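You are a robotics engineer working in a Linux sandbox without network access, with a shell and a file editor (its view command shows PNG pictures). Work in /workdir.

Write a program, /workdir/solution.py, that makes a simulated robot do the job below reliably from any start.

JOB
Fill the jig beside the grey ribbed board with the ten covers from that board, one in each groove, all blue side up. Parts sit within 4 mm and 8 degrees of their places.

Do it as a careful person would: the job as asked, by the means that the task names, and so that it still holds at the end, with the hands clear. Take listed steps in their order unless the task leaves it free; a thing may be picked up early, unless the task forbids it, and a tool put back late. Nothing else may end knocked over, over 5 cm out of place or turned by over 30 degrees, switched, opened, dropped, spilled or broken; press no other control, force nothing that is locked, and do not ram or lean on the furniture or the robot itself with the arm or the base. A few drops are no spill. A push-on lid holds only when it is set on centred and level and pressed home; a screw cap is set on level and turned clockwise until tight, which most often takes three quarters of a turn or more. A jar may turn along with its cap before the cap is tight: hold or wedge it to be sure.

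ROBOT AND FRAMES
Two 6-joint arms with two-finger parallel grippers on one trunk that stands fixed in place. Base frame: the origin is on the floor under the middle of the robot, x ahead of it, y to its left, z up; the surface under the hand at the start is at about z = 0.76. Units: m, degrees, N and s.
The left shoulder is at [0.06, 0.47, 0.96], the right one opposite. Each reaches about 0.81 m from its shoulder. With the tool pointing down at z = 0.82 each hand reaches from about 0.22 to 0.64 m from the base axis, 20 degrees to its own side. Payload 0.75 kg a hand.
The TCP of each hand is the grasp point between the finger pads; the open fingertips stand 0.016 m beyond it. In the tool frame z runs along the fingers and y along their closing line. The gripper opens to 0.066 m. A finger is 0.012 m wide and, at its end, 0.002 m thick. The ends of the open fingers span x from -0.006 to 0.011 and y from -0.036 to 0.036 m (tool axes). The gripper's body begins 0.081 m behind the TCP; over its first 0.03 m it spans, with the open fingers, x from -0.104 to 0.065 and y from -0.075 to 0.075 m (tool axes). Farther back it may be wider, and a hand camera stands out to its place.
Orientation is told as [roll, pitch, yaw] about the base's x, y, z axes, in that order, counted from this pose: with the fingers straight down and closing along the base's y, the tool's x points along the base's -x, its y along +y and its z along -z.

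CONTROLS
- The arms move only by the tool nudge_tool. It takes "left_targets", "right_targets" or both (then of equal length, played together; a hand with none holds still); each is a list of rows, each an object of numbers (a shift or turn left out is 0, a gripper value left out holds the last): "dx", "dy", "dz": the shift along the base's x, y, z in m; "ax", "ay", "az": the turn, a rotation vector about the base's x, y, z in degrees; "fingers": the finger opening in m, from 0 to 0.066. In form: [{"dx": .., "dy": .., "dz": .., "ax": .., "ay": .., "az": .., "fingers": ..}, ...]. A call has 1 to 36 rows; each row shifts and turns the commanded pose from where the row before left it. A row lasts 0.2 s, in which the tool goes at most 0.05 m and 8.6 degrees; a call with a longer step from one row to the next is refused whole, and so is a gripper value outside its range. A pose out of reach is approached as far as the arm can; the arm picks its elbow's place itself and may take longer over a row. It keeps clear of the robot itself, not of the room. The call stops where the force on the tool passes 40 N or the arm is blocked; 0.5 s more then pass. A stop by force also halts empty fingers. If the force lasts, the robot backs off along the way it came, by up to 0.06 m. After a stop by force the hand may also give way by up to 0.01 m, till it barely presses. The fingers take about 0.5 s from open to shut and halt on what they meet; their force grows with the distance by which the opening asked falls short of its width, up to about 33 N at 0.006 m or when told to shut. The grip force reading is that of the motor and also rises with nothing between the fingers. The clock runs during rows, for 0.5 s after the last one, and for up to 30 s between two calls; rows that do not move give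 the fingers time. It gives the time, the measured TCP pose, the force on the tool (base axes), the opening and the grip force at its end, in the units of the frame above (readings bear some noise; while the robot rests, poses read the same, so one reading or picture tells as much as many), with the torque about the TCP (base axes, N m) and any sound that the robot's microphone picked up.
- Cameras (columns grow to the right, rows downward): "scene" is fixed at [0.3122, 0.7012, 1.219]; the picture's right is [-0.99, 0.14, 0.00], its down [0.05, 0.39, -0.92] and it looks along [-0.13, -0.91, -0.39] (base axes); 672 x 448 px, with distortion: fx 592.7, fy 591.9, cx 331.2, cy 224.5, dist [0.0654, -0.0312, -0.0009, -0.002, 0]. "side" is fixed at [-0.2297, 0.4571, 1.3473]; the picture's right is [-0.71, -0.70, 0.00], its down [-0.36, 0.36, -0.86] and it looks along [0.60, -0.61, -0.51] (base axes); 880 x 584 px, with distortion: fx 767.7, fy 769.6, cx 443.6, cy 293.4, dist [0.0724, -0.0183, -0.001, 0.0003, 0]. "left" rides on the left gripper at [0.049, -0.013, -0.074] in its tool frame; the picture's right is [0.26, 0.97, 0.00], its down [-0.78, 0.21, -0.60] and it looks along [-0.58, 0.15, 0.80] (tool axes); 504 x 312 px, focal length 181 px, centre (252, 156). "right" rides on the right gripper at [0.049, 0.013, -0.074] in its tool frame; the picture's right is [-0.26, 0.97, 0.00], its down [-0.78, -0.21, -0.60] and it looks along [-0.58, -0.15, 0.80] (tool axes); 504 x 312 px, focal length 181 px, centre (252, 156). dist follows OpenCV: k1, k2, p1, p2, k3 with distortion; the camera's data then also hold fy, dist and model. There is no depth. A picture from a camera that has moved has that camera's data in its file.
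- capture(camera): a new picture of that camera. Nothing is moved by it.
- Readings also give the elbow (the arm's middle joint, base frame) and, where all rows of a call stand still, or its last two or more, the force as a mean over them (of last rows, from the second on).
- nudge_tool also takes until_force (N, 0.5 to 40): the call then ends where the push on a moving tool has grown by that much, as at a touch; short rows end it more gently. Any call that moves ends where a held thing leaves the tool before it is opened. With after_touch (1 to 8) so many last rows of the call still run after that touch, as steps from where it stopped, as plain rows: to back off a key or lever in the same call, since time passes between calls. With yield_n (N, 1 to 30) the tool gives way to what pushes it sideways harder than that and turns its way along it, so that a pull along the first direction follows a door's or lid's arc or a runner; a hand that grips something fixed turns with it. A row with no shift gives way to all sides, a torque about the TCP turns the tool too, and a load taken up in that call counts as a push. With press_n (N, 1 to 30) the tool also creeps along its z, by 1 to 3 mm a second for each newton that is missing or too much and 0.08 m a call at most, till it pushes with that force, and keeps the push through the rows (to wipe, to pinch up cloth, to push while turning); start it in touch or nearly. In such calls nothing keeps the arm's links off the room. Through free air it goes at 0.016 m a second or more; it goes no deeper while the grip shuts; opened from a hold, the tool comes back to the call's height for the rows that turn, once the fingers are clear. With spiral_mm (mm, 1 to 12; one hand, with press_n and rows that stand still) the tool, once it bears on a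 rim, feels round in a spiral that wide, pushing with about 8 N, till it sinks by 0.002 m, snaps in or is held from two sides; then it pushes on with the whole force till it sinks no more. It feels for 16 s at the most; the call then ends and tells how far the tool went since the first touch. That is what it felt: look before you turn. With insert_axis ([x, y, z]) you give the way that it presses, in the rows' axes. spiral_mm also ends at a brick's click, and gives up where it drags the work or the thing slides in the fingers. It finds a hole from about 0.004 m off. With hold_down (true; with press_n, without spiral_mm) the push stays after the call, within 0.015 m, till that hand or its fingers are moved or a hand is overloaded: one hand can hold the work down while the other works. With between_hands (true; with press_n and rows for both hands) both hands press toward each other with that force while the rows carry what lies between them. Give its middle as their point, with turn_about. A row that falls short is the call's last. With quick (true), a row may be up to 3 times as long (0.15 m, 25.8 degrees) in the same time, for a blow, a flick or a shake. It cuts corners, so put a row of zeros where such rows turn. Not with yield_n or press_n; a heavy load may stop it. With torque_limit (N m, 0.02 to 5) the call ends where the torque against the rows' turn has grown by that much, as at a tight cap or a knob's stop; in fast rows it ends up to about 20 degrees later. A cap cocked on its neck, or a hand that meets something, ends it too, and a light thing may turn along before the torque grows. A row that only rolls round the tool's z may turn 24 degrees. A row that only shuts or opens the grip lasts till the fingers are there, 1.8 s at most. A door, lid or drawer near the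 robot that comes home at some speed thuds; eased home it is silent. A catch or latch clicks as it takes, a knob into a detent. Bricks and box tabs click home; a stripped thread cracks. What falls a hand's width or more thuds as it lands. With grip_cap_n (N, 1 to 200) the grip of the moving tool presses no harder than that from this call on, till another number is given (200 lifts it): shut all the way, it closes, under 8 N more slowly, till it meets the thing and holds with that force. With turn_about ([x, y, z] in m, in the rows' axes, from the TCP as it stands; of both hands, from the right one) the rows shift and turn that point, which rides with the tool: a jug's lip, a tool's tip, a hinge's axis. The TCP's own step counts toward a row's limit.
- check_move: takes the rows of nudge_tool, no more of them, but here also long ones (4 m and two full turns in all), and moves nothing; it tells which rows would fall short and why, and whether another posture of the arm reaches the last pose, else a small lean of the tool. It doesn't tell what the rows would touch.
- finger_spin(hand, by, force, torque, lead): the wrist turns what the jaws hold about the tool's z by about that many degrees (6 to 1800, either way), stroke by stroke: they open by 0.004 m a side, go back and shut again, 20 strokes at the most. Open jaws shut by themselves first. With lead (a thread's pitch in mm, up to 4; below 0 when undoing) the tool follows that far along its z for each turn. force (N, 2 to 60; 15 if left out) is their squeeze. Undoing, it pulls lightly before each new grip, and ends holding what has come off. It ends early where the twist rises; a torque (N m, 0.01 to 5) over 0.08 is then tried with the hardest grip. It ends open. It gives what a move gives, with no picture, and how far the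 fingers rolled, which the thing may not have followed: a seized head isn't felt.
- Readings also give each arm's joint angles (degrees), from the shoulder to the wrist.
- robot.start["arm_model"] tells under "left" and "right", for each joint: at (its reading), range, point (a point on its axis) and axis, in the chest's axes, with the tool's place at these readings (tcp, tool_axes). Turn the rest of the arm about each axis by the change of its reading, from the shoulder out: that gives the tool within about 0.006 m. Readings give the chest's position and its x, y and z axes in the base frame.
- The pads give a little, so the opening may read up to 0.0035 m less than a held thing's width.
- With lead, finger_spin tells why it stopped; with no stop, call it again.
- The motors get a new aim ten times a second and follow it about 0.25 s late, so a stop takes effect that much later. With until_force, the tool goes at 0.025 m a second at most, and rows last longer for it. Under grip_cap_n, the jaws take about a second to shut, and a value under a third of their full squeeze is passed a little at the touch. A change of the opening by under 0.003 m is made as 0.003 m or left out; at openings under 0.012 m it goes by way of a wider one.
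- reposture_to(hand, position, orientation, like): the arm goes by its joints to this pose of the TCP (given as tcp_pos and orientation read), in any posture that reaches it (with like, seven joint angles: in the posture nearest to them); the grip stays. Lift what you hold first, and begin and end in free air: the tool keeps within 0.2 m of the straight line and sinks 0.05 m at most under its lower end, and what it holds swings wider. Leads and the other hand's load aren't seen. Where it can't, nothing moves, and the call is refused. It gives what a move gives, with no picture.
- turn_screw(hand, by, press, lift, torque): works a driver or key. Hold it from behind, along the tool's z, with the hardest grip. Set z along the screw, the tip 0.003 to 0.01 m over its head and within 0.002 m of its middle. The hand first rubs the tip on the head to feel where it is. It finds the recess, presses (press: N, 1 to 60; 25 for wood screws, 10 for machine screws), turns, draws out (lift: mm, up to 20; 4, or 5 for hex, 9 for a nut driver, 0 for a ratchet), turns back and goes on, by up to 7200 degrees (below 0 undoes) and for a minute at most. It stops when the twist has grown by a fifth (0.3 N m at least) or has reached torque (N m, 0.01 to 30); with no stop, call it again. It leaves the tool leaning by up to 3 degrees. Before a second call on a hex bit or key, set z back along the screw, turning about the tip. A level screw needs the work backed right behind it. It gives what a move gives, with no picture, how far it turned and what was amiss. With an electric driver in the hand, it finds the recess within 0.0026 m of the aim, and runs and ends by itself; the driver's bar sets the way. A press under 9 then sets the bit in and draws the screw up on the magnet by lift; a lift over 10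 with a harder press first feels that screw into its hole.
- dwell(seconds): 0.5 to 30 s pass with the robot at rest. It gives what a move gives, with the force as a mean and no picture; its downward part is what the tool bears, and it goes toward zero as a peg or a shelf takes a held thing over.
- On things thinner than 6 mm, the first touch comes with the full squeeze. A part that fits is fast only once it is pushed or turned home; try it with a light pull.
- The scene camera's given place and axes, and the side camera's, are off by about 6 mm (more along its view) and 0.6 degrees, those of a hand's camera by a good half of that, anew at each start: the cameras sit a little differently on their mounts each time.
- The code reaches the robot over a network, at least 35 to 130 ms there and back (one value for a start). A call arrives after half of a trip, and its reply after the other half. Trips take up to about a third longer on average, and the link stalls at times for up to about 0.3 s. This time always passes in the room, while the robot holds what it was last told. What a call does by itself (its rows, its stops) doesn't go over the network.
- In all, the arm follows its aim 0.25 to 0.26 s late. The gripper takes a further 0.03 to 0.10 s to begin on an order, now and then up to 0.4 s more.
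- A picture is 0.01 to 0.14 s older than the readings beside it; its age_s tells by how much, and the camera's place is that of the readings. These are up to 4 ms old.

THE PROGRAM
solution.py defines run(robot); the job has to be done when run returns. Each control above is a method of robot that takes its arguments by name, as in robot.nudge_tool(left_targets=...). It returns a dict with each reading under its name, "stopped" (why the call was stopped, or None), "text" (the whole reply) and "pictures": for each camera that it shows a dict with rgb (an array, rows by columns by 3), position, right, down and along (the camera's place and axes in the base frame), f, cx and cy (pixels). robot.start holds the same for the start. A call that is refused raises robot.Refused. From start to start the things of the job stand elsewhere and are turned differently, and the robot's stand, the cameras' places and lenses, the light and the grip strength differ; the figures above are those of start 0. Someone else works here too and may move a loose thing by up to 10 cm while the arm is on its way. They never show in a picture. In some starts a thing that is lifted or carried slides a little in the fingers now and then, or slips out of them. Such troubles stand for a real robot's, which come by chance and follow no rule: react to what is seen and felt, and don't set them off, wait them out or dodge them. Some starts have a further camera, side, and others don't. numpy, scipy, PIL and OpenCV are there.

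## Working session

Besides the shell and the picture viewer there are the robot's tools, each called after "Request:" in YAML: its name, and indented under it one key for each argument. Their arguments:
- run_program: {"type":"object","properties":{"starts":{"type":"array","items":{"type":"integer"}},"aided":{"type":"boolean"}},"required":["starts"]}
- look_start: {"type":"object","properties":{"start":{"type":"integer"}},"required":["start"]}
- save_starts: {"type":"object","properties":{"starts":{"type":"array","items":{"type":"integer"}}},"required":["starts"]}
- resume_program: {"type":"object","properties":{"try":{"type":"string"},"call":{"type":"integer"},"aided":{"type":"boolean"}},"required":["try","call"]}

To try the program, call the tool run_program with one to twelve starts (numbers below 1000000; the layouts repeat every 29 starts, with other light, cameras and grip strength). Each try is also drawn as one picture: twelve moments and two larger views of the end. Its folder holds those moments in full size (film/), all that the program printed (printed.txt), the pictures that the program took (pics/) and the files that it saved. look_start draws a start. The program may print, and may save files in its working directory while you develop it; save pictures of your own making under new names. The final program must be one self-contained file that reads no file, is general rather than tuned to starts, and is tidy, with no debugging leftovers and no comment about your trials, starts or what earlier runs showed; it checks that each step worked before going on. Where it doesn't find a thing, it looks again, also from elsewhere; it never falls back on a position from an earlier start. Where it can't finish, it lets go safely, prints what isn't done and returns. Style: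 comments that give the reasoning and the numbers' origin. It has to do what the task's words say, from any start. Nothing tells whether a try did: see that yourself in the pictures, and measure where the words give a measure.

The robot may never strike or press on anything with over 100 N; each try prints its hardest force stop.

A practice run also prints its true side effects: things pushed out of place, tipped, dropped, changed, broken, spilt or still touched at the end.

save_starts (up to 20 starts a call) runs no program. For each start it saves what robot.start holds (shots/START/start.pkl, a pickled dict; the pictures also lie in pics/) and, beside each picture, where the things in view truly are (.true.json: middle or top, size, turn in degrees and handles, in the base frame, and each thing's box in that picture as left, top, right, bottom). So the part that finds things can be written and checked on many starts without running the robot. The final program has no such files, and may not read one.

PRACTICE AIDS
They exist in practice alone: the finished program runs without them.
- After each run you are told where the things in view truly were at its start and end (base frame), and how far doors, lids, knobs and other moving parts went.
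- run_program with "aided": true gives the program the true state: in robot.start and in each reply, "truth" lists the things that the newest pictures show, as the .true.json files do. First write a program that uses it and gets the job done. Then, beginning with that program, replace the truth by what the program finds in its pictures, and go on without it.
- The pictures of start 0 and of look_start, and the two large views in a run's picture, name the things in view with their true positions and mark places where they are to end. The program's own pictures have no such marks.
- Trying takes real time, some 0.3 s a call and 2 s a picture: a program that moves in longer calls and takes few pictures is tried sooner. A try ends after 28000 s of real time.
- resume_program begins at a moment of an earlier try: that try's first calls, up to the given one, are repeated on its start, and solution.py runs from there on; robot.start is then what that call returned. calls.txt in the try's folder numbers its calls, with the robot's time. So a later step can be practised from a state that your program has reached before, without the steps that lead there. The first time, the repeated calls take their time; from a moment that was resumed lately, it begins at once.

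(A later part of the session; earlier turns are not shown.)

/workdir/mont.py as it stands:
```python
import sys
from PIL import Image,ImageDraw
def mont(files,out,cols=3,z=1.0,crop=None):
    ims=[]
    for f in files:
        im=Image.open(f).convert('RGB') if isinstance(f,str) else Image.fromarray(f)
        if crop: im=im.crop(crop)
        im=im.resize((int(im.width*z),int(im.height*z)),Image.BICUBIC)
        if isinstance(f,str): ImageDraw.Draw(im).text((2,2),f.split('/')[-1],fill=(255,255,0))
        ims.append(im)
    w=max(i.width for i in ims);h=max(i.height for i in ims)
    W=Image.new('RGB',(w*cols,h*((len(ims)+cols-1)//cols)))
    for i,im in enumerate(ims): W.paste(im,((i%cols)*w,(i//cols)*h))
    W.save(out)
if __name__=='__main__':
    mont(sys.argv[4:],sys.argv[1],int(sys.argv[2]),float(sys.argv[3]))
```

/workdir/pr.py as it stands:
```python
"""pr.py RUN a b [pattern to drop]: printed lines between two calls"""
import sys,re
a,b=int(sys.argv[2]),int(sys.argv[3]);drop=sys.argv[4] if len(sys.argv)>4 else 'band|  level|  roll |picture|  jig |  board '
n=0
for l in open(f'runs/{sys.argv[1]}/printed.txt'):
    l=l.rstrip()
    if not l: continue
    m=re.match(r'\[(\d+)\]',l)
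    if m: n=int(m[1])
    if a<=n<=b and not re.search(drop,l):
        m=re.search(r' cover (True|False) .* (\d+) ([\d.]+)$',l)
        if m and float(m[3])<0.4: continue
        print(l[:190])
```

```bash
cd /workdir && python3 pr.py 031_start60 0 1200 'band|settle|level|picture|cover (True|False)|held|away|roll|face|miss ' | cut -c1-200 | head -330
```

```text
[5]   board [325.5  53.8 771. ] 80.4
[8]   jig [ 385.6 -127.6  776. ] 61.4
[8]  stock 10 0 []
[8] choose right True [318.9  15.3 776. ] -94 lean 0 effort 8
[11]   board [329.   61.2 771. ] 81.8
[13]   board [329.1  61.2 771. ] 81.8
[17]   shut 0.0124 [-1.1 -0.4  0.4]
[19] fill right 9 0
[22]   jig [ 381.5 -117.4  776. ] 62.3
[26]   jig [ 381.6 -116.5  776. ] 62.5
[29]   jig [ 381.7 -117.   776. ] 62.4
[29] MOVE board [ 0.1 -0.1]
[29] choose right True [325.9 -35.3 776.1] -81 lean 0 effort 8
[32]   board [327.7  61.2 771. ] 82.3
[34]   board [329.   62.7 771. ] 82.0
[37]   shut 0.0124 [ 1.2 -0.7 -0.4]
[39] fill right 8 0
[42]   jig [ 381.1 -117.1  776. ] 62.4
[44]   jig [ 381.  -116.6  776. ] 62.6
[46]   jig [ 380.8 -116.3  776. ] 62.5
[49]   jig [ 381.3 -117.   776. ] 62.3
[49] choose right True [361.8  19.  776. ] -91 lean 5 effort 14
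[52]   board [328.7  60.7 771. ] 81.7
[55]   shut 0.0124 [-0.1 -0.3  0.3]
[57] MOVE jig [ 300.9 -157.4]
[57] fill right 4 0
Setback: the jig isn't where it was.
[64] put right [370. -90. 760.]
[67]   jig [ 379.5 -117.2  776. ] 62.7
[67] put right [361.8  17.5 771. ]
[69]   board [328.9  60.4 771. ] 81.6
[75]   jig [ 382.  -120.1  776. ] 61.6
[77]   jig [ 381.2 -119.8  776. ] 62.1
[79]   jig [ 382.1 -117.9  776. ] 62.2
[82]   board [326.2  53.7 771. ] 80.4
[82]  stock 8 2 []
[82] choose right True [357.9   9.  776.1] -100 lean 5 effort 14
[86]   board [328.9  60.6 771. ] 81.7
[88]   shut 0.0124 [-0.4  0.2  0.7]
[90] fill right 7 0
[93]   jig [ 381.9 -118.   776. ] 62.2
[98]   jig [ 382.1 -117.8  776. ] 62.3
[101]   jig [ 382.3 -118.2  776. ] 62.1
[101] MOVE cover [312.9 131.1]
[101] choose right True [399.5  10.3 776.1] -103 lean 10 effort 18
[104]   board [327.6  60.1 771. ] 82.0
[107]   shut 0.0124 [-0.   0.6  0.5]
[109] fill right 0 1
[111]   jig [ 379.6 -119.4  776. ] 62.7
[117]   jig [ 378.7 -119.5  776. ] 62.9
[120]   jig [ 378.8 -119.5  776. ] 62.9
[123]   jig [ 378.1 -119.1  776. ] 62.7
[123] choose right True [294.3 103.3 776. ] 80 lean -20 effort 31
[126]   board [326.4  62.6 771. ] 81.8
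[128]   shut 0.0124 [0.8 0.2 0.3]
[130] fill right 6 0
[132]   jig [ 376.2 -114.7  776. ] 63.0
[135]   jig [ 376.2 -114.1  776. ] 63.2
[138]   jig [ 376.9 -115.   776. ] 62.9
[138] choose right True [331.7 102.2 775.9] 84 lean -25 effort 35
[140]   board [325.   61.2 771. ] 81.8
[144]   shut 0.0124 [-0.1  0.2  0.5]
[146] fill right 5 0
[148]   jig [ 375.7 -114.6  776. ] 63.0
[151]   jig [ 374.5 -113.9  776. ] 63.3
[154]   jig [ 375.1 -114.9  776. ] 63.1
[154] MOVE board [-0.1  0.1]
[154] choose right True [324.2  85.4 776. ] 58 lean -20 effort 29
[156]   board [326.6  62.5 771. ] 82.0
Setback: a pose is out of the right arm's reach.
[163]   jig [ 381.8 -120.3  776. ] 61.6
[165]   jig [ 381.  -119.3  776. ] 61.9
[167]   jig [ 381.9 -118.   776. ] 62.2
[170]   board [325.7  53.6 771. ] 80.5
[170]  stock 4 6 []
[170] choose right True [255.1 103.3 776. ] 84 lean -20 effort 27
[174]   board [325.8  62.9 771. ] 81.9
[176]   shut 0.0124 [0.7 0.6 0.3]
[178] fill right 4 0
[180]   jig [ 376.5 -116.3  776. ] 62.9
[182]   jig [ 375.9 -115.3  776. ] 63.1
[186]   jig [ 375.9 -115.3  776. ] 63.1
[189]   jig [ 376.2 -116.5  776. ] 62.9
[189] choose left True [407.2  89.4 776. ] 76 lean 0 effort 42
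[192]   board [327.6  55.1 771. ] 80.8
[194]   board [328.   54.8 771. ] 80.8
[197]   shut 0.0124 [-0.2 -0.3  0.5]
[199] MOVE jig [461.  -86.4]
[199] put left [244.9  29.7 771. ]
[201]   board [327.8  53.3 771. ] 80.9
[204] choose right True [244.8  28.1 776. ] 81 lean 0 effort 16
[207]   board [329.3  61.7 771. ] 81.8
[210]   shut 0.0124 [-1.3  0.1  0.3]
[212] fill right 3 1
[215]   jig [ 382.2 -118.2  776. ] 61.6
[215] fill right 3 0
[218]   jig [ 381.1 -118.8  776. ] 62.1
[222]   jig [ 380.7 -118.6  776. ] 62.3
[225]   jig [ 381.4 -119.3  776. ] 62.2
[225] choose left False [373.7  95.6 771. ] 80 lean 0 effort 108
[228]   board [327.1  54.7 771. ] 80.7
[231]   shut 0.0124 [-0.4  0.3  0. ]
[233] turn over left
[249] put right [244.   29.8 771. ]
[252]   board [329.3  63.3 771. ] 81.9
[257] choose right True [246.8  36.7 776. ] 82 lean 0 effort 9
[259]   board [329.3  63.2 771. ] 81.9
[265]   shut 0.0127 [-1.2  3.2  1.5]
[267] fill right 2 0
[269]   jig [ 380.9 -119.4  776. ] 62.2
[271]   jig [ 380.7 -119.2  776. ] 62.4
[274]   jig [ 381.  -119.5  776. ] 62.2
[274] choose left False [285.1  30.  771.1] 83 lean 0 effort 108
[277]   board [328.   55.3 771. ] 81.1
[280]   shut 0.0127 [-0.4 -0.3  0.2]
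[282] turn over left
[297] put right [245.1  29.8 771. ]
[300]   board [329.8  63.  771. ] 81.7
[304] choose right True [247.2  36.7 776. ] 82 lean 0 effort 9
[306]   board [329.5  63.5 771. ] 81.8
[310]   shut 0.0124 [-1.  -0.1 -0.4]
[312] fill right 1 0
[314]   jig [ 381.  -119.4  776. ] 62.0
[317]   jig [ 381.4 -119.7  776. ] 62.1
[320]   jig [ 380.9 -119.6  776. ] 62.2
[323]   jig [ 381.4 -119.8  776. ] 62.1
[323] press 0 False
[325]   jig [ 381.  -119.9  776. ] 62.1
[327]   jig [ 380.6 -119.8  776. ] 62.3
[329]   pressed [ 0.9 -1.5  0.5] 9.7
[330] press 1 False
[332]   jig [ 380.9 -119.6  776. ] 62.2
[334]   jig [ 380.6 -119.3  776. ] 62.3
[339]   pressed [-0.   1.3 -0.6] 9.2
[340] MOVE jig [ 367.5 -208.4]
[340] press 2 False
[342]   jig [ 378.4 -119.4  776. ] 63.1
[344]   jig [ 380.6 -119.2  776. ] 62.3
[348]   pressed [-0.2 -0.2 -0.7] 8.6
[349] press 3 False
[351]   jig [ 381.1 -119.   776. ] 62.3
[353]   jig [ 380.7 -118.7  776. ] 62.3
[357]   pressed [-1.4  0.2 -0.7] 9.7
[358] press 4 False
[360]   jig [ 381.  -118.8  776. ] 62.3
[362]   jig [ 381.  -118.3  776. ] 62.4
[365]   pressed [-1.2  1.1 -0.4] 9.7
[366] press 5 False
[368]   jig [ 381.3 -118.   776. ] 62.3
[370]   jig [ 380.9 -117.9  776. ] 62.4
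[373]   pressed [-0.4  0.1 -0.7] 9.5
[374] press 6 False
[376]   jig [ 381.2 -117.8  776. ] 62.4
[378]   jig [ 380.8 -117.4  776. ] 62.5
[381]   pressed [-1.5 -0.4 -0.5] 9.2
[382] press 7 False
[384]   jig [ 381.3 -117.4  776. ] 62.4
[386]   jig [ 380.7 -116.7  776. ] 62.5
[390]   pressed [-0.8 -0.3 -0.8] 8.9
[391] press 8 False
[393]   jig [ 381.4 -116.6  776. ] 62.3
[395]   jig [ 381.2 -116.6  776. ] 62.5
[398]   pressed [-0.9 -0.1 -0.5] 9.5
[399] press 9 False
[401]   jig [ 381.4 -116.4  776. ] 62.4
[403]   jig [ 381.  -116.1  776. ] 62.5
[405]   pressed [-0.1  0.5  1.5] 12.4
[408]   jig [ 381.5 -118.5  776. ] 61.5
[410]   jig [ 380.9 -119.7  776. ] 61.8
[412]   jig [ 381.5 -117.6  776. ] 62.1
Setback: a cover is missing.
[419]   jig [ 381.5 -118.9  776. ] 61.5
[421]   jig [ 381.1 -119.7  776. ] 61.9
[423]   jig [ 381.2 -117.4  776. ] 62.1
[426]   board [325.7  55.4 771. ] 80.7
[426]  stock 1 9 [(False, array([320., -86., 776.]))]
[426] choose right False [320.3 -85.6 776. ] 62 lean 0 effort 632
[430]   jig [ 381.7 -116.4  776. ] 62.3
[430]     on jig (array([-0.6, 69.1,  0. ]), 2)
[433]   shut 0.0605 [ 0.6  0.2 -0. ]
[435] put right [242.6  30.6 771. ]
[439]   board [331.2  63.3 771. ] 81.6
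[439] put right [248.5  37.2 771. ]
[443]   board [331.6  63.1 771. ] 81.5
[443] put right [248.9  37.1 771. ]
[447]   board [332.  63. 771.] 81.5
[447] put right [249.3  36.9 771. ]
[451]   board [331.7  63.  771. ] 81.5
[451] put right [249.  37. 771.]
[455]   board [331.9  63.2 771. ] 81.6
[455] put right [249.2  37.  771. ]
[459]   board [331.7  63.  771. ] 81.6
[459] put right [249.   36.8 771. ]
[463]   board [331.6  63.4 771. ] 81.6
[463] put right [248.9  37.2 771. ]
[467]   board [331.9  63.3 771. ] 81.6
[467] put right [249.2  37.1 771. ]
[471]   board [331.9  63.1 771. ] 81.6
[471] put right [249.1  37.  771. ]
[475]   board [332.   63.2 771. ] 81.5
[475] put right [249.2  37.1 771. ]
[479]   board [331.9  63.2 771. ] 81.6
[479] put right [249.2  36.9 771. ]
[483]   board [331.8  63.2 771. ] 81.5
[483] put right [249.   37.1 771. ]
[487]   board [332.   63.1 771. ] 81.6
[487] put right [249.2  36.9 771. ]
[491]   board [332.   63.4 771. ] 81.6
[491] put right [249.3  37.2 771. ]
[495]   board [331.7  63.2 771. ] 81.5
[495] put right [248.9  37.1 771. ]
[499]   board [331.9  63.2 771. ] 81.6
[499] put right [249.2  37.  771. ]
[503]   board [331.9  63.2 771. ] 81.6
[503] put right [249.2  37.  771. ]
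[507]   board [332.   63.1 771. ] 81.5
[507] put right [249.2  37.  771. ]
[511]   board [331.9  63.2 771. ] 81.6
[511] put right [249.2  37.  771. ]
[515]   board [331.9  63.1 771. ] 81.5
[515] put right [249.1  37.  771. ]
[519]   board [331.8  62.9 771. ] 81.5
[519] put right [249.   36.8 771. ]
[523]   board [332.   63.3 771. ] 81.6
[523] put right [249.3  37.1 771. ]
[527]   board [332.   63.2 771. ] 81.6
[527] put right [249.3  37.  771. ]
[531]   board [331.8  62.9 771. ] 81.5
[531] put right [249.   36.9 771. ]
[535]   board [331.9  63.  771. ] 81.6
[535] put right [249.2  36.9 771. ]
[539]   board [332.   63.2 771. ] 81.6
[539] put right [249.3  37.  771. ]
[543]   board [332.1  63.4 771. ] 81.6
[543] put right [249.3  37.3 771. ]
[547]   board [332.1  63.  771. ] 81.5
[547] put right [249.3  36.9 771. ]
[551]   board [331.7  63.1 771. ] 81.6
[551] put right [249.  37. 771.]
[555]   board [331.6  62.9 771. ] 81.6
[555] put right [248.9  36.8 771. ]
[559]   board [332.   62.9 771. ] 81.5
[559] put right [249.3  36.8 771. ]
[563]   board [331.8  62.9 771. ] 81.5
[563] put right [249.   36.8 771. ]
[567]   board [331.9  63.2 771. ] 81.6
[567] put right [249.2  37.  771. ]
[571]   board [332.   63.2 771. ] 81.6
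[571] put right [249.2  37.1 771. ]
[575]   board [331.8  63.1 771. ] 81.6
[575] put right [249.1  36.9 771. ]
[579]   board [331.9  63.2 771. ] 81.6
[579] put right [249.1  37.  771. ]
[583]   board [332.   63.4 771. ] 81.7
[583] put right [249.3  37.1 771. ]
[587]   board [331.7  63.3 771. ] 81.7
[587] put right [249.1  37.  771. ]
[591]   board [331.6  63.2 771. ] 81.5
[591] put right [248.8  37.1 771. ]
[595]   board [332.   63.2 771. ] 81.6
[595] put right [249.3  37.  771. ]
[599]   board [331.9  63.1 771. ] 81.6
[599] put right [249.2  36.9 771. ]
[603]   board [331.7  63.4 771. ] 81.6
[603] put right [249.   37.3 771. ]
[607]   board [332.1  63.3 771. ] 81.6
[607] put right [249.4  37.  771. ]
[611]   board [331.7  63.1 771. ] 81.6
[611] put right [249.  37. 771.]
[615]   board [331.8  63.1 771. ] 81.6
[615] put right [249.1  36.9 771. ]
[619]   board [331.8  63.  771. ] 81.6
[619] put right [249.1  36.8 771. ]
[623]   board [332.   63.1 771. ] 81.6
[623] put right [249.2  36.9 771. ]
[627]   board [331.9  63.3 771. ] 81.6
[627] put right [249.2  37.1 771. ]
[631]   board [331.8  63.5 771. ] 81.6
[631] put right [249.1  37.2 771. ]
[635]   board [331.6  62.9 771. ] 81.6
[635] put right [248.9  36.7 771. ]
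[639]   board [331.8  63.5 771. ] 81.6
[639] put right [249.1  37.2 771. ]
[643]   board [331.8  63.1 771. ] 81.6
[643] put right [249.1  37.  771. ]
[647]   board [331.7  63.  771. ] 81.6
[647] put right [248.9  36.8 771. ]
[651]   board [331.9  63.4 771. ] 81.6
[651] put right [249.1  37.3 771. ]
[655]   board [331.6  63.2 771. ] 81.6
[655] put right [248.9  36.9 771. ]
[659]   board [332.   63.6 771. ] 81.6
[659] put right [249.3  37.3 771. ]
[663]   board [332.   63.5 771. ] 81.6
[663] put right [249.2  37.3 771. ]
[667]   board [331.8  63.1 771. ] 81.6
[667] put right [249.1  36.9 771. ]
[671]   board [331.9  63.4 771. ] 81.7
[671] put right [249.2  37.  771. ]
[675]   board [331.5  63.4 771. ] 81.6
[675] put right [248.8  37.3 771. ]
[679]   board [331.4  63.1 771. ] 81.5
[679] put right [248.6  37.  771. ]
[683]   board [331.5  63.4 771. ] 81.6
[683] put right [248.8  37.2 771. ]
[687]   board [331.6  63.4 771. ] 81.6
[687] put right [248.9  37.2 771. ]
[691]   board [331.9  63.1 771. ] 81.6
[691] put right [249.1  37.  771. ]
[695]   board [331.6  63.4 771. ] 81.6
[695] put right [248.9  37.2 771. ]
[699]   board [331.6  63.3 771. ] 81.6
[699] put right [248.9  37.  771. ]
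[703]   board [331.6  63.3 771. ] 81.6
[703] put right [248.9  37.1 771. ]
[707]   board [331.6  63.5 771. ] 81.6
[707] put right [248.8  37.3 771. ]
[711]   board [331.5  63.2 771. ] 81.6
[711] put right [248.8  36.9 771. ]
[715]   board [331.6  63.3 771. ] 81.7
[715] put right [249.  37. 771.]
[719]   board [331.5  63.3 771. ] 81.6
[719] put right [248.8  37.1 771. ]
[723]   board [331.8  63.5 771. ] 81.6
[723] put right [249.1  37.3 771. ]
[727]   board [331.3  63.  771. ] 81.6
[727] put right [248.6  36.7 771. ]
[731]   board [331.3  63.3 771. ] 81.7
[731] put right [248.6  37.1 771. ]
[735]   board [331.8  63.3 771. ] 81.7
```

```bash
cd /workdir && python3 pr.py 031_start60 426 456 'XXXX' | cut -c1-230; echo ...;  python3 pr.py 031_start60 945 1181 'band|settle|level|picture|cover (True|False)|away|roll|face|miss ' | cut -c1-200 | head -150
```

```text
[426]   picture 118 left
[426]    level 193 0.95 turn [ 0.  -0.3] rise 0.1 tilt [ 1.2 -0.7] lift -1.1 doubt [1.4 0.4]
[426]   board [325.7  55.4 771. ] 80.7
[426]  stock 1 9 [(False, array([320., -86., 776.]))]
[426] choose right False [320.3 -85.6 776. ] 62 lean 0 effort 632
[429]      band right [ 1.3 -0.7  2.4 -1.4 -2.5  1.7] [-0.4 11.4  3.2  0.1 -0.8 -2.9]
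[430]   picture 119 right
[430]    level 252 0.91 turn [-0.7  0.9] rise 0.1 tilt [1.2 3.7] lift -1.1 doubt [0.3 0.5]
[430]   jig [ 381.7 -116.4  776. ] 62.3
[430]     on jig (array([-0.6, 69.1,  0. ]), 2)
[430]   away [-0.7 -0.9 -0.3 -0.7  0.7 -2.1]
[431]      band right [ 1.3  1.8 -3.   0.4  1.4  3.6] [ 0.4 10.9  4.9 -0.9 -2.5 -1.7]
[431]    settle 0 [-1.  -1.1  0.2]
[432]      band right [-1.   0.  -0.5 -0.6  0.7  3.7] [ 0.9 11.6  3.7 -0.7 -1.9 -0.3]
[432]    settle 1 [ 1.   0.1 -0.2]
[433]   shut 0.0605 [ 0.6  0.2 -0. ]
[435]   picture 120 right
[435]    held [ 0.5  0.2  0.3 -0.1  2.8 -0.2] tip in cover [-0.3 -0.8  0.1] 45 0.88 [0.5 0.3 0.6 1.  1.2 0.6]
[435] put right [242.6  30.6 771. ]
[436]      band right [ 0.7  0.9  3.2 -1.4 -2.   0. ] [ 0.5 11.6  3.5 -1.  -1.7  1.2]
[437]   picture 121 right
[437]    held [ 0.6  0.   0.3  0.3  3.1 -0.2] tip in cover [-0.4 -0.6  0.1] 50 0.96 [0.3 0.3 0.6 1.  1.1 0.6]
[438]      band right [ 0.1 -2.3  3.8  1.4 -0.8 -0.1] [ 1.  12.3  5.7 -2.  -3.   1.2]
[439]   picture 122 right
[439]    held [ 0.7  0.1 -0.2  0.   2.6 -0.3] tip in cover [-0.5 -0.7  0.6] 52 1.0 [0.3 0.3 0.5 1.  1.2 0.6]
[439]    level 127 0.8 turn [ 1.1 -0.4] rise -2.3 tilt [2.3 3.3] lift -3.3 doubt [1.6 0.5]
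[439]   board [331.2  63.3 771. ] 81.6
[439] put right [248.5  37.2 771. ]
[440]      band right [-2.3  3.1 -2.   0.5 -0.5 -0.8] [ 1.1 10.7  8.3 -1.  -3.6  1.1]
[441]   picture 123 right
[441]    held [ 0.5  0.   0.3  0.3  3.1 -0.2] tip in cover [-0.4 -0.6  0.1] 49 0.94 [0.3 0.3 0.6 1.  1.1 0.6]
[442]      band right [ 1.3 -2.7 -0.   2.   1.5  2.9] [-0.5 12.9  6.9 -0.6 -3.9  0.5]
[443]   picture 124 right
[443]    held [ 0.7  0.1 -0.2  0.   2.7 -0.3] tip in cover [-0.5 -0.7  0.6] 52 1.0 [0.3 0.3 0.6 1.  1.2 0.6]
[443]    level 119 0.76 turn [-0.  -0.1] rise -0.2 tilt [2.3 3.2] lift -3.5 doubt [1.2 0.4]
[443]   board [331.6  63.1 771. ] 81.5
[443] put right [248.9  37.1 771. ]
[444]      band right [-0.1  1.   0.4 -0.7  1.2 -2.3] [ 0.4 11.   6.9  0.8 -2.9  2.6]
[445]   picture 125 right
[445]    held [ 0.5  0.   0.3  0.3  2.9 -0.2] tip in cover [-0.3 -0.7  0.1] 49 0.94 [0.3 0.3 0.6 1.  1.2 0.6]
[446]      band right [-0.3  2.3 -4.   0.2  4.8  0.4] [ 0.4 11.7  7.2  0.3 -2.   0.9]
[447]   picture 126 right
[447]    held [ 0.7  0.1 -0.2  0.1  2.8 -0.3] tip in cover [-0.5 -0.7  0.6] 52 1.0 [0.2 0.3 0.6 1.  1.2 0.6]
[447]    level 112 0.75 turn [0. 0.] rise -0.2 tilt [2.3 3.2] lift -3.7 doubt [1.  0.3]
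[447]   board [332.  63. 771.] 81.5
[447] put right [249.3  36.9 771. ]
[448]      band right [-0.5 -2.3  4.   1.4 -4.6 -2.2] [ 0.2 13.3  4.4  0.4  1.3  1.2]
[449]   picture 127 right
[449]    held [ 0.5  0.1  0.3  0.3  3.2 -0.2] tip in cover [-0.4 -0.7  0.1] 50 0.96 [0.3 0.3 0.6 1.  1.1 0.6]
[450]      band right [-0.   2.2 -4.9  0.2  1.5 -0.7] [-0.2 11.7  7.2  1.4 -1.9 -0.3]
[451]   picture 128 right
[451]    held [ 0.8  0.1 -0.2  0.1  2.7 -0.3] tip in cover [-0.6 -0.8  0.6] 52 1.0 [0.3 0.3 0.6 1.  1.2 0.6]
[451]    level 123 0.77 turn [ 0. -0.] rise 0.0 tilt [2.3 3.2] lift -3.6 doubt [0.8 0.2]
[451]   board [331.7  63.  771. ] 81.5
[451] put right [249.  37. 771.]
[452]      band right [ 0.8 -0.5  2.1 -1.2 -1.   3.2] [-0.2 13.2  3.7  1.5 -0.9 -0.8]
[453]   picture 129 right
[453]    held [ 0.6  0.1  0.3  0.3  3.  -0.2] tip in cover [-0.4 -0.7  0.1] 50 0.96 [0.3 0.3 0.6 1.  1.2 0.6]
[454]      band right [-1.  -2.1  0.1 -1.5  0.1 -2.4] [ 0.3 12.9  5.2  0.7 -1.6  1.5]
[455]   picture 130 right
[455]    held [ 0.6  0.1 -0.1  0.   2.8 -0.3] tip in cover [-0.5 -0.7  0.5] 52 1.0 [0.3 0.3 0.6 1.  1.2 0.6]
[455]    level 118 0.75 turn [ 0. -0.] rise 0.1 tilt [2.3 3.1] lift -3.6 doubt [0.7 0.2]
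[455]   board [331.9  63.2 771. ] 81.6
[455] put right [249.2  37.  771. ]
[456]      band right [-1.2  4.6 -5.   1.7  3.4 -1.5] [-0.4 11.4  5.3 -0.4 -1.5 -0.2]
...
[945]    held [ 0.5  0.2 -0.1 -0.3 -0.5 -0.2] tip in cover [ 2.1 -1.7 -4. ] 46 0.94 [0.5 0.3 0.6 1.  1.2 0.6]
[947]    held [ 0.5  0.2 -0.2 -0.5 -0.8 -0.2] tip in cover [ 2.  -1.8 -3.9] 46 0.94 [0.5 0.3 0.6 1.  1.2 0.6]
[947]   board [331.8  63.3 771. ] 81.9
[947] put right [249.2  36.6 771. ]
[949]    held [ 0.4  0.2 -0.  -0.3 -0.5 -0.1] tip in cover [ 2.2 -1.8 -4.1] 46 0.92 [0.5 0.3 0.6 1.  1.2 0.6]
[951]    held [ 0.4  0.2 -0.1 -0.4 -0.7 -0.1] tip in cover [ 2.2 -1.8 -4. ] 46 0.94 [0.5 0.3 0.6 1.  1.2 0.6]
[951]   board [331.6  63.5 771. ] 82.0
[951] put right [249.1  36.8 771. ]
[953]    held [ 0.3  0.2  0.  -0.3 -0.4 -0.2] tip in cover [ 2.3 -1.8 -4.1] 46 0.94 [0.5 0.3 0.6 1.  1.2 0.6]
[955]    held [ 0.3  0.2 -0.1 -0.5 -0.8 -0.1] tip in cover [ 2.3 -1.8 -4.1] 46 0.94 [0.5 0.3 0.6 1.  1.2 0.6]
[955]   board [331.9  63.4 771. ] 81.8
[955] put right [249.3  36.9 771. ]
[957]    held [ 0.3  0.2  0.1 -0.3 -0.5 -0.1] tip in cover [ 2.3 -1.8 -4.2] 46 0.94 [0.5 0.3 0.6 1.  1.2 0.6]
[959]    held [ 0.2  0.3 -0.  -0.5 -1.1 -0.2] tip in cover [ 2.4 -1.8 -4.1] 46 0.94 [0.5 0.3 0.6 1.  1.2 0.6]
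[959]   board [331.6  63.5 771. ] 81.8
[959] put right [249.   36.9 771. ]
[961]    held [ 0.3  0.2  0.1 -0.3 -0.5 -0.1] tip in cover [ 2.3 -1.8 -4.2] 46 0.94 [0.5 0.3 0.6 1.  1.2 0.6]
Setback: the right hand has lost its cover.
[969]   jig [ 381.8 -120.7  776. ] 61.5
[971]   jig [ 381.1 -119.5  776. ] 61.9
[973]   jig [ 381.5 -117.8  776. ] 62.1
[976]   board [325.5  55.3 771. ] 80.7
[976]  stock 1 9 []
[976] choose left False [385.7  36.4 762.9] -3 lean 0 effort 242
[979]   board [328.2  56.4 771. ] 81.0
[989]   shut 0.0 [ 4.8 -1.8 -7.2]
[993]   board [350.6  54.3 771. ] 81.3
[995]   board [350.9  54.7 771. ] 81.3
[1005]   shut 0.0 [ 3.5  2.  -5. ]
Setback: the fingers don't close on a cover.
[1015]   jig [ 381.9 -120.   776. ] 61.5
[1017]   jig [ 381.1 -119.4  776. ] 61.9
[1019]   jig [ 381.6 -117.8  776. ] 62.2
[1022]   board [370.9  50.7 771. ] 81.1
[1022]  stock 1 9 []
[1022] choose left False [435.4  32.5 762.9] -6 lean 0 effort 119
[1025]   board [373.8  51.  771. ] 81.3
[1029]   shut 0.0605 [ 0.7  0.3 -0.1]
[1031]    held [ 0.1 -0.6 -1.8 -0.1  1.  -0. ] tip in cover [-0.4  2.4  2.3] 50 0.96 [0.4 0.3 0.6 1.  1.4 0.6]
[1031] turn over left
[1034]    held [ 0.9 -0.5 -2.5  0.1  0.3 -0.4] tip in cover [-1.2  2.4  3.1] 47 0.87 [0.3 0.2 0.6 1.  1.4 0.6]
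Setback: the left arm fell short: stopped in row 5 (left hand): the held thing left the tool; the commanded pose is now the measured one.
[1052] put right [368.   13.4 771. ]
[1055]    held [ 0.4  0.5 -7.8  0.1 -6.9 -0.6] tip in cover [18.5 -0.3 -4.6] 37 0.95 [0.3 0.2 0.8 1.  2.1 0.4]
[1055]   board [373.8  55.7 771. ] 82.1
[1061]   jig [ 381.8 -119.4  776. ] 61.5
[1063]   jig [ 381.3 -119.3  776. ] 62.0
[1065]   jig [ 381.7 -118.   776. ] 62.1
[1068]   board [371.   48.9 771. ] 80.7
[1068]  stock 1 9 []
[1068] choose right True [364.2  12.8 776.1] -99 lean 5 effort 14
[1072]   board [373.6  55.7 771. ] 82.0
[1076]   shut 0.0124 [ 1.1 -0.9  0.1]
[1078]    held [-0.3  0.2 -0.5  0.1  0.3 -0. ] tip in cover [ 8.1 -0.2 -2.5] 25 0.83 [0.2 0.2 1.  1.  2.6 0.5]
[1078] fill right 9 0
[1081]    held [-0.5  0.1 -1.4  0.2 -3.2  0.1] tip in cover [ 8.3 -0.2 -2.2] 22 0.73 [0.2 0.2 1.1 1.  2.8 0.5]
[1081]   jig [ 381.9 -117.2  776. ] 62.2
[1083]    held [-0.4  0.3  0.2 -0.1  0.7 -0.2] tip in cover [ 8.3 -0.2 -3.2] 29 0.97 [0.2 0.2 1.  1.  2.5 0.5]
[1083]   jig [ 382.4 -117.   776. ] 62.2
[1090]    held [-0.5  0.4 -0.9  0.1 -0.5  0. ] tip in cover [ 8.3 -0.4 -2.3] 30 1.0 [0.2 0.2 1.  1.  2.6 0.5]
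[1090]   jig [ 381.7 -116.7  776. ] 62.4
[1093]   jig [ 382.3 -117.1  776. ] 62.3
[1093] press 0 False
[1095]   jig [ 380.7 -119.6  776. ] 62.1
[1097]   jig [ 380.5 -119.4  776. ] 62.2
[1100]   pressed [ 0.2  0.7 -1. ] 8.6
[1101] press 1 False
[1103]   jig [ 380.9 -119.5  776. ] 62.2
[1105]   jig [ 380.5 -119.2  776. ] 62.3
[1107]   pressed [-0.1 -0.1 -0.9] 8.9
[1108] press 2 False
[1110]   jig [ 381.1 -118.9  776. ] 62.2
[1112]   jig [ 380.8 -118.9  776. ] 62.4
[1116]   pressed [ 0.5 -0.3 -1.1] 8.1
[1117] press 3 False
[1119]   jig [ 381.4 -118.9  776. ] 62.3
[1121]   jig [ 380.8 -118.5  776. ] 62.4
[1123]   pressed [-1.2 -0.8 -0.9] 8.6
[1124] press 4 False
[1126]   jig [ 381.4 -118.6  776. ] 62.3
[1128]   jig [ 380.9 -118.1  776. ] 62.5
[1130]   pressed [-0.8 -0.4 -0.9] 9.7
[1131] press 5 False
[1133]   jig [ 381.2 -118.1  776. ] 62.3
[1135]   jig [ 381.2 -117.6  776. ] 62.5
[1138]   pressed [-2.7  0.1 -0.6] 9.7
[1139] press 6 False
[1141]   jig [ 381.5 -117.6  776. ] 62.4
[1143]   jig [ 381.  -117.2  776. ] 62.5
[1148]   pressed [-1.6  0.7 -0.8] 9.7
[1149] press 7 False
[1151]   jig [ 381.6 -117.1  776. ] 62.4
[1153]   jig [ 381.1 -116.7  776. ] 62.5
[1158]   pressed [-1.8  0.2 -0.8] 9.5
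[1159] press 8 False
[1161]   jig [ 381.7 -116.7  776. ] 62.4
[1163]   jig [ 381.2 -116.5  776. ] 62.5
[1166]   pressed [-0.2  0.6 -1. ] 8.1
[1167] press 9 False
[1169]   jig [ 381.7 -116.4  776. ] 62.4
[1171]   jig [ 381.3 -116.   776. ] 62.6
[1173]   pressed [-1.4  1.2 -0.2] 10.0
[1176]   jig [ 382.  -119.8  776. ] 61.5
[1178]   jig [ 381.4 -119.3  776. ] 62.0
[1180]   jig [ 381.9 -117.8  776. ] 62.1
All ten covers lie in the jig, blue side up.
cpu 148.595828508
```

```bash
cd /workdir && python3 pr.py 031_start60 976 1006 'XXXX' | cut -c1-230; python3 pr.py 031_start60 398 412 'XXXX' | cut -c1-200; cat tj.py th.py pv.py
```

```text
[976]   picture 387 left
[976]    level 193 0.95 turn [ 0. -0.] rise -0.0 tilt [ 1.3 -0.7] lift -1.2 doubt [1.  0.3]
[976]   board [325.5  55.3 771. ] 80.7
[976]     cover False [385.7  36.4 762.9] -3 58 1.0
[976]     cover False [383.9  38.2 767.7] -3 58 1.0
[976]  stock 1 9 []
[976] choose left False [385.7  36.4 762.9] -3 lean 0 effort 242
[978]      band left [ 0.4  3.3 -1.  -1.   0.4 -1.9] [-0.  11.7  2.8 -1.  -0.1  1.5]
[979]   picture 388 left
[979]    level 103 0.88 turn [0.  0.5] rise 0.3 tilt [ 1.3 -0.2] lift -0.9 doubt [0.4 0.2]
[979]   board [328.2  56.4 771. ] 81.0
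[979]     cover False [388.3  38.6 763. ] -3 50 0.86
[979]   away [-3.  -1.8 -1.9  0.6  0.7  0. ]
[980]      band left [ 2.1 -7.4 -0.5  4.1 -2.  -0. ] [ 0.2 14.   2.1 -1.7  0.3  0.1]
[980]    settle 0 [ 4.9  0.2 -7.2]
[981]      band left [ 0.9 -8.6  1.4  4.1  0.9  2.9] [ 1.  11.1  1.9 -0.  -0.6  0.1]
[981]    settle 1 [ 2.8  0.6 -7.4]
[982]      band left [ 0.1 -3.7 -7.6  3.1  2.  -0.9] [ 1.4  7.6  2.4  1.6 -0.2  1.3]
[982]    settle 2 [ 4.6 -2.5 -7.2]
[983]      band left [ 0.1 -6.3 -3.1  4.   1.6 -0.7] [ 0.2 14.   2.1 -1.7  0.3  0.1]
[983]    settle 0 [ 3.5 -1.1 -7.5]
[984]      band left [ 1.7 -7.5 -0.6  3.7 -0.   1.2] [ 0.2 11.5  0.8 -0.1  0.9 -0.2]
[984]    settle 1 [ 4.1  0.2 -7.4]
[985]      band left [ 1.9 -4.4 -6.6  3.   2.6  1.4] [0.9 8.5 0.6 1.4 0.9 0.3]
[985]    settle 2 [ 5.2 -0.9 -7.4]
[986]      band left [ 1.  -7.5 -0.2  4.1  0.4  1.6] [ 0.2 14.   2.1 -1.7  0.3  0.1]
[986]    settle 0 [ 3.4  0.1 -7.2]
[987]      band left [ 0.9 -5.1 -5.1  5.1  1.3  0.5] [ 0.6 11.   2.  -0.1  0.4  0.8]
[987]    settle 1 [ 4.9 -0.9 -7.3]
[988]      band left [-0.6 -4.5 -6.3  4.1  2.5 -0.5] [ 1.   9.  -0.1  2.   0.9  0.9]
[988]    settle 2 [ 3.8 -2.2 -7.3]
[989]   shut 0.0 [ 4.8 -1.8 -7.2]
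[992]      band left [-0.2  0.1 -0.4  3.2  0.2  0.8] [ 0.2 14.   2.1 -1.7  0.3  0.1]
[993]   picture 389 left
[993]    level 104 0.89 turn [ 0.  -0.1] rise -0.1 tilt [ 1.3 -0.3] lift -1.0 doubt [0.2 0.1]
[993]   board [350.6  54.3 771. ] 81.3
[993]     cover False [409.2  37.3 763.1] -4 49 0.92
[993]   away [-21.5   0.6   0.   -0.2   0.4   0.7]
[994]      band left [-1.6 -1.  -1.9 -1.   3.6 -1. ] [ 0.1 14.   1.8  0.5  0.4  0.7]
[995]   picture 390 left
[995]    level 105 0.89 turn [-0.   0.1] rise 0.1 tilt [ 1.3 -0.2] lift -1.0 doubt [0.3 0.2]
[995]   board [350.9  54.7 771. ] 81.3
[995]     cover False [409.5  37.5 763.1] -3 55 0.95
[995]   away [ 1.2  1.   1.9  0.1 -0.2 -0.1]
[996]      band left [ 3.6 -5.7 -6.1  3.4  1.3  1.4] [-1.1 13.4  0.5 -0.1  2.9  0. ]
[996]    settle 0 [ 6.8  0.  -8.6]
[997]      band left [ 1.2 -8.5 -0.2  3.3 -0.9 -1.7] [ 0.4 11.1 -2.   1.2  3.4  0.6]
[997]    settle 1 [ 4.  -0.6 -8.4]
[998]      band left [  1.7 -11.6   5.7   3.2  -6.8   1.5] [ 0.8  7.7 -2.   2.5  3.  -0.1]
[998]    settle 2 [ 4.2 -0.1 -8.5]
[999]      band left [  2.4 -10.    2.8   4.2  -3.5  -1.1] [-1.1 13.4  0.5 -0.1  2.9  0. ]
[999]    settle 0 [ 4.8  0.7 -8.3]
[1000]      band left [ 1.6 -9.2  1.2  2.3 -2.5  0.9] [-0.1  9.4  1.6  1.5  1.5 -0.4]
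[1000]    settle 1 [ 4.1 -0.5 -8.3]
[1001]      band left [ 0.9 -6.5 -4.   2.6  2.4  1. ] [ 0.5  5.7  2.   2.5  0.5 -0. ]
[1001]    settle 2 [ 3.9 -1.1 -8.3]
[1002]      band left [ 3.1 -7.  -3.1  4.1  0.1 -0.2] [-1.1 13.4  0.5 -0.1  2.9  0. ]
[1002]    settle 0 [ 6.   0.4 -8.4]
[1003]      band left [ 0.6 -7.  -2.6  4.1 -0.4 -1.3] [ 0.2 10.6 -0.8  1.5  2.9 -0.1]
[1003]    settle 1 [ 4.3 -1.3 -8.2]
[1004]      band left [  2.  -10.5   4.1   2.3  -2.8   2.7] [ 0.4  7.8 -1.8  3.2  2.8 -0.6]
[1004]    settle 2 [ 3.5  0.4 -8.2]
[1005]   shut 0.0 [ 3.5  2.  -5. ]
Setback: the fingers don't close on a cover.
[398]   pressed [-0.9 -0.1 -0.5] 9.5
[399] press 9 False
[400]      band right [ 0.   0.8 -1.2  0.2 -0.8 -1.3] [ 0.4 14.1  1.4 -2.4  1.9  2.7]
[401]   picture 110 right
[401]    level 579 0.94 turn [-0. -0.] rise -0.2 tilt [1.6 2.8] lift -0.3 doubt [0.2 0.1]
[401]   jig [ 381.4 -116.4  776. ] 62.4
[402]      band right [ 0.6 -3.1  5.8  0.7 -1.7  2. ] [ 0.4 14.7  0.6 -2.2  1.4  1.8]
[403]   picture 111 right
[403]    level 512 0.94 turn [-0.  -0.1] rise 0.0 tilt [1.5 2.7] lift -0.3 doubt [0.2 0.1]
[403]   jig [ 381.  -116.1  776. ] 62.5
[404]      band right [ 0.5  0.6 -2.1 -0.4  2.4  1.9] [ 0.8 12.5  4.6 -1.7  0.2  3.2]
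[404]    settle 0 [-0.4  0.3 -0.4]
[405]   pressed [-0.1  0.5  1.5] 12.4
[407]      band right [ 0.5 -0.7  3.9 -1.9 -4.4 -1.9] [ 1.1 12.7  3.8 -1.9  1.2  3.9]
[408]   picture 112 right
[408]    level 158 0.93 turn [1.2 0. ] rise -1.7 tilt [2.8 2.7] lift -1.9 doubt [0.6 0.6]
[408]   jig [ 381.5 -118.5  776. ] 61.5
[408]     roll 0 [-1.3 -0.   0.1  7.7 -0.1 -0.3] 2.9 55 0.95
[408]     roll 1 [-0.5 -0.1  0.1  7.7 -0.3 -0.2] 2.8 53 0.91
[408]     roll 2 [-0.1 -0.2  0.1  2.  -0.3 -0.1] 3.1 58 1.0
[408]     roll 3 [-0.3 -0.2  0.1  1.3 -0.2  0.1] 3.2 56 0.97
[408]     roll 4 [ 1.2 -0.1  0.  -3.4 -0.2  0.2] 3.2 56 0.97
[408]     roll 5 [ 0.4 -0.   0.  -2.9 -0.2 -0. ] 3.2 58 1.0
[408]     roll 6 [ 0.9  0.1  0.  -6.5 -0.2 -0.2] 3.2 57 0.98
[408]     roll 7 [ -0.8   0.1   0.1 -12.7  -0.1  -0.4] 3.0 57 0.98
[408]     roll 8 [  2.1  -0.1  -0.1 -12.9  -0.1   0. ] 2.9 57 0.98
[409]      band right [-0.9 -1.5  0.9  1.6  0.8  0.9] [ 1.4 12.2  6.5 -3.2 -1.9  2.6]
[410]   picture 113 right
[410]    level 589 0.94 turn [-0.5  0.2] rise 1.4 tilt [2.3 2.9] lift -0.5 doubt [0.3 0.3]
[410]   jig [ 380.9 -119.7  776. ] 61.8
[410]     roll 5 [ 0.3 -0.   0.   3.1  0.  -0.3] 2.9 54 1.0
[410]     roll 6 [ 1.6  0.   0.   2.4  0.1 -0.3] 2.6 53 0.98
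[410]     roll 7 [ 0.2 -0.  -0.  -0.3  0.4 -0.4] 2.4 46 0.96
[410]     roll 8 [ 2.6 -0.2 -0.2 -0.6 -0.1 -0.2] 2.1 47 1.0
[411]      band right [-0.8  1.9 -4.   0.4  4.8 -3.6] [ 0.8 11.2  7.1 -2.1 -1.3  3.2]
[412]   picture 114 right
[412]    level 635 0.97 turn [-0.4 -0.1] rise -0.7 tilt [1.9 2.8] lift -1.2 doubt [0.2 0.2]
[412]   jig [ 381.5 -117.6  776. ] 62.1
[412]     roll 0 [-0.9  0.1 -0.1  3.7  0.1  0.2] 2.0 54 0.93
[412]     roll 1 [-0.3 -0.   0.1  4.2 -0.2  0.1] 2.0 54 0.96
[412]     roll 2 [-0.2 -0.1  0.   0.8 -0.1 -0.1] 2.3 51 0.98
[412]     roll 3 [-0.3 -0.   0.   1.3 -0.1 -0.2] 2.5 49 1.0
[412]     roll 4 [ 1.4 -0.1  0.1  0.7 -0.1  0. ] 2.4 54 1.0
[412]  filled [1 1 1 1 1 1 1 1 1 0] askew [] rolls [ 5.   5.4  1.2  1.3 -0.8  0.4 -1.2 -5.  -4.9  0. ]
Setback: a cover is missing.
"""tj.py RUN [a b]: every change in the true covers near the jig (jig frame: x y z yaw tilt)"""
from dv import *
R=Run(sys.argv[1]);a,b=map(int,sys.argv[2:4] or (0,9999));jig=None;last=None
for i,(n,kw,r) in enumerate([(0,0,R.st)]+R.log):
    tr=r.get('truth') or []
    J=[t for t in tr if 'number eight' in t['name']]
    if not J: continue
    jig=pose((*J[0]['centre'][:2],JIG_TOP),(0,0,J[0]['yaw']*DEG))
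    C=sorted([(*np.round(apply(inv(jig),t['centre'])/MM).astype(int).tolist(),int((t['yaw']-J[0]['yaw']+90)%180-90),int(t['tilt'])) for t in tr if 'moulded' in t['name']],key=lambda c:c[1])
    C=[c for c in C if abs(c[0])<70 and abs(c[1])<120 and c[2]<12]
    if C!=last and a<=i<=b and (len(sys.argv)>4 or n=='capture'): print(i,n[:3] if n else '',J[0]['centre'][:2],J[0]['yaw'],*[str(c).replace(' ','') for c in C]);last=C
"""th.py RUN a b: the held cover's truth next to the readings"""
from dv import *
R=Run(sys.argv[1]);last=dict(R.st)
for i,(n,kw,r) in enumerate(R.log):
    last.update({k:v for k,v in r.items() if k.startswith(('left_','right_'))})
    if not int(sys.argv[2])<=i+1<=int(sys.argv[3]): continue
    side='left' if 'left_targets' in kw or 'left' in (kw.get('hand'),kw.get('camera')) else 'right'
    tcp=np.array(last[side+'_tcp_pos']);C=[t for t in r.get('truth') or [] if 'moulded' in t['name']]
    t=min(C,key=lambda t:np.linalg.norm(t['centre']-tcp),default=None)
    rows=kw.get(side+'_targets',[])
    print(i+1,n[:7],side[0],len(rows),rows[0].get('fingers','') if rows else '',r.get('t'),tcp*1e3,last[side+'_orientation'],last[side+'_width'],last[side+'_gripper_force'],t and (np.array(t['centre'])*1e3-tcp*1e3,t['yaw'],t['tilt']),(r.get('stopped') or '')[:60])
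"""pv.py RUN n1 n2 ... : montage of the program's pictures (1-based)."""
import sys,pickle,cv2,numpy as np
from mont import mont
run=sys.argv[1]; st,log=pickle.load(open(f'runs/{run}/log.pkl','rb'))
P=[cv2.imdecode(r['pictures'][kw['camera']]['rgb'],1) for n,kw,r in log if n=='capture']
z=float(sys.argv[2]); ims=[]
for a in sys.argv[3:]:
    im=P[int(a)-1].copy(); cv2.putText(im,a,(3,14),0,.5,(255,255,0),1); ims.append(im)
mont(ims,'v/pv.png',cols=min(len(ims),max(1,int(1600/(504*z)))),z=z)
```

```bash
cd /workdir && python3 tj.py 031_start60 320 425 | cut -c1-260; python3 th.py 031_start60 399 408; python3 th.py 031_start60 977 992; python3 pv.py 031_start60 1.5 111 112 388 389
```

```text
320 cap [0.38, -0.122] 61.0 (-1,-67,0,0,0) (-1,-52,5,0,1) (0,-37,0,0,0) (1,-22,0,0,0) (1,-8,0,0,0) (1,7,0,0,0) (1,22,0,0,0) (0,37,0,0,0) (1,52,0,1,0) (1,67,0,0,0)
323 cap [0.38, -0.122] 61.0 (-1,-67,0,0,0) (-1,-52,0,0,0) (0,-37,0,0,0) (1,-22,0,0,0) (1,-8,0,0,0) (1,7,0,0,0) (1,22,0,0,0) (0,37,0,0,0) (1,52,0,1,0) (1,67,0,0,0)
332 cap [0.38, -0.122] 61.0 (-1,-66,0,0,0) (0,-51,0,0,0) (0,-37,0,0,0) (0,-21,0,0,0) (1,-8,0,0,0) (0,8,0,0,0) (1,23,0,0,0) (0,37,0,0,0) (1,52,0,1,0) (0,68,0,0,0)
351 cap [0.38, -0.122] 61.0 (-1,-66,0,0,0) (0,-51,0,0,0) (0,-38,0,0,0) (0,-21,0,0,0) (1,-8,0,0,0) (0,8,0,0,0) (1,23,0,0,0) (0,37,0,0,0) (1,52,0,1,0) (0,68,0,0,0)
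360 cap [0.38, -0.122] 61.0 (-1,-66,0,0,0) (0,-51,0,0,0) (0,-38,0,0,0) (0,-21,0,0,0) (1,-8,0,0,0) (0,8,0,0,0) (1,23,0,0,0) (0,37,0,0,0) (1,52,0,1,0) (1,67,0,0,0)
368 cap [0.38, -0.122] 61.0 (-1,-66,0,0,0) (0,-51,0,0,0) (0,-38,0,0,0) (0,-21,0,0,0) (2,-7,0,0,0) (0,8,0,0,0) (1,23,0,0,0) (0,37,0,0,0) (1,52,0,1,0) (1,67,0,0,0)
376 cap [0.38, -0.122] 61.0 (-1,-66,0,0,0) (0,-51,0,0,0) (0,-38,0,0,0) (0,-21,0,0,0) (2,-7,0,0,0) (1,9,0,0,0) (1,23,0,0,0) (0,37,0,0,0) (1,52,0,1,0) (1,67,0,0,0)
384 cap [0.38, -0.122] 61.0 (-1,-66,0,0,0) (0,-51,0,0,0) (0,-38,0,0,0) (0,-21,0,0,0) (2,-7,0,0,0) (1,9,0,0,0) (1,22,0,0,0) (0,37,0,0,0) (1,52,0,1,0) (1,67,0,0,0)
393 cap [0.38, -0.122] 61.0 (-1,-66,0,0,0) (0,-51,0,0,0) (0,-38,0,0,0) (0,-21,0,0,0) (2,-7,0,0,0) (1,9,0,0,0) (1,22,0,0,0) (0,38,0,0,0) (1,52,0,1,0) (1,67,0,0,0)
401 cap [0.38, -0.122] 61.0 (-1,-66,0,0,0) (0,-51,0,0,0) (0,-38,0,0,0) (0,-21,0,0,0) (2,-7,0,0,0) (1,9,0,0,0) (1,22,0,0,0) (0,38,0,0,0) (3,52,0,1,0) (1,67,0,0,0)
408 cap [0.38, -0.122] 61.0 (-1,-66,0,0,0) (0,-51,0,0,0) (0,-38,0,0,0) (0,-21,0,0,0) (2,-7,0,0,0) (1,9,0,0,0) (1,22,0,0,0) (0,38,0,0,0) (2,52,0,0,0) (-1,70,2,1,165)
399 nudge_t r 5  977.8 [335.2 -90.1 816.1] [-3.1, 0.4, 62.8] 0.0095 0.0 (array([  0.8,  -3.9, -40.1]), 62.0, 0) 
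400 nudge_t r 15 0.026000000000000002 981.4 [323.1 -81.9 818.9] [-3.2, 0.0, 62.7] 0.0254 0.1 (array([ -1.1,  -7.1, -42.9]), 61.0, 0) 
401 capture r 0  None [323.1 -81.9 818.9] [-3.2, 0.0, 62.7] 0.0254 0.1 (array([ -1.1,  -7.1, -42.9]), 61.0, 0) 
402 nudge_t r 15 0.026000000000000002 985.5 [321.2 -84.  804.3] [-3.2, 0.2, 62.2] 0.0254 0.1 (array([  0.8,  -5. , -28.3]), 61.0, 0) 
403 capture r 0  None [321.2 -84.  804.3] [-3.2, 0.2, 62.2] 0.0254 0.1 (array([  0.8,  -5. , -28.3]), 61.0, 0) 
404 nudge_t r 13 0.008 989.7 [322.5 -81.8 800.6] [-3.1, 0.2, 62.4] 0.0135 0.0 (array([ -0.5,  -7.2, -24.6]), 61.0, 0) 
405 nudge_t r 5  991.9 [322.  -81.8 792.7] [-3.2, 0.5, 62.4] 0.0124 8.2 (array([  0. ,  -6.2, -16.7]), 61.0, 5) 
406 nudge_t r 5  993.5 [322.  -82.8 812.8] [-3.1, 1.1, 62.5] 0.0124 8.8 (array([ -1. ,  -6.2, -16.8]), 61.0, 6) 
407 nudge_t r 18 0.066 997.8 [ 388.4 -100.   890.9] [-3.3, 0.1, 62.8] 0.0659 0.1 (array([ -15.4,  -17. , -114.9]), -119.0, 0) 
408 capture r 0  None [ 388.4 -100.   890.9] [-3.3, 0.1, 62.8] 0.0659 0.1 (array([ -15.4,  -17. , -114.9]), -119.0, 0) 
977 nudge_t l 36 0.066 3071.6 [385.9  42.4 803.9] [0.9, 1.2, 86.9] 0.0656 0.0 (array([  3.1,  -2.4, -37.9]), 178.0, 180) 
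978 nudge_t l 2  3072.6 [385.8  42.8 803.5] [1.0, 1.1, 86.9] 0.0656 0.1 (array([  3.2,  -2.8, -37.5]), 178.0, 180) 
979 capture l 0  None [385.8  42.8 803.5] [1.0, 1.1, 86.9] 0.0656 0.1 (array([  3.2,  -2.8, -37.5]), 178.0, 180) 
980 nudge_t l 13 0.066 3076.2 [388.2  40.1 787.5] [-0.1, 2.6, 86.9] 0.0656 0.0 (array([  0.8,  -0.1, -21.5]), 178.0, 180) 
981 nudge_t l 13 0.066 3079.4 [387.9  42.1 787.7] [0.1, 2.3, 87.3] 0.0653 0.0 (array([  1.1,  -2.1, -21.7]), 178.0, 180) 
982 nudge_t l 13 0.066 3082.6 [390.8  40.2 787.5] [-0.2, 2.5, 87.0] 0.0656 0.2 (array([ -1.8,  -0.2, -21.5]), 178.0, 180) 
983 nudge_t l 14 0.066 3086.2 [387.6  41.4 787.8] [0.0, 2.4, 87.0] 0.0656 0.0 (array([  1.4,  -1.4, -21.8]), 178.0, 180) 
984 nudge_t l 13 0.066 3089.4 [386.1  41.1 787.8] [-0.1, 2.4, 87.0] 0.0656 0.4 (array([  2.9,  -1.1, -21.8]), 178.0, 180) 
985 nudge_t l 13 0.066 3092.6 [387.2  39.7 787.6] [-0.1, 2.4, 87.0] 0.0656 0.6 (array([  1.8,   0.3, -21.6]), 178.0, 180) 
986 nudge_t l 14 0.066 3096.1 [390.3  41.4 787.5] [0.0, 2.4, 87.2] 0.0656 0.2 (array([ -1.3,  -1.4, -21.5]), 178.0, 180) 
987 nudge_t l 13 0.066 3099.3 [391.3  39.9 787.6] [0.0, 2.6, 87.1] 0.0656 0.1 (array([ -2.3,   0.1, -21.6]), 178.0, 180) 
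988 nudge_t l 13 0.066 3102.5 [392.6  40.8 787.6] [0.0, 2.4, 87.1] 0.0659 0.8 (array([ -3.6,  -0.8, -21.6]), 178.0, 180) 
989 nudge_t l 3 0.0 3104.2 [390.3  39.9 787.5] [0.2, 2.3, 86.6] 0.0 19.1 (array([ 19.7,  -0.9, -21.5]), 177.0, 180) 
990 nudge_t l 3 0.066 3106.6 [390.7  40.4 788. ] [0.2, 2.3, 86.7] 0.0659 0.1 (array([ 19.3,  -1.4, -22. ]), 177.0, 180) 
991 nudge_t l 6  3108.4 [389.6  41.5 807.5] [0.8, 1.9, 86.7] 0.0659 0.2 (array([ 20.4,  -2.5, -41.5]), 177.0, 180) 
992 nudge_t l 15 0.066 3112.1 [388.1  44.  805.5] [0.4, 1.8, 87.1] 0.0659 0.1 (array([ 21.9,  -5. , -39.5]), 177.0, 180) 
```

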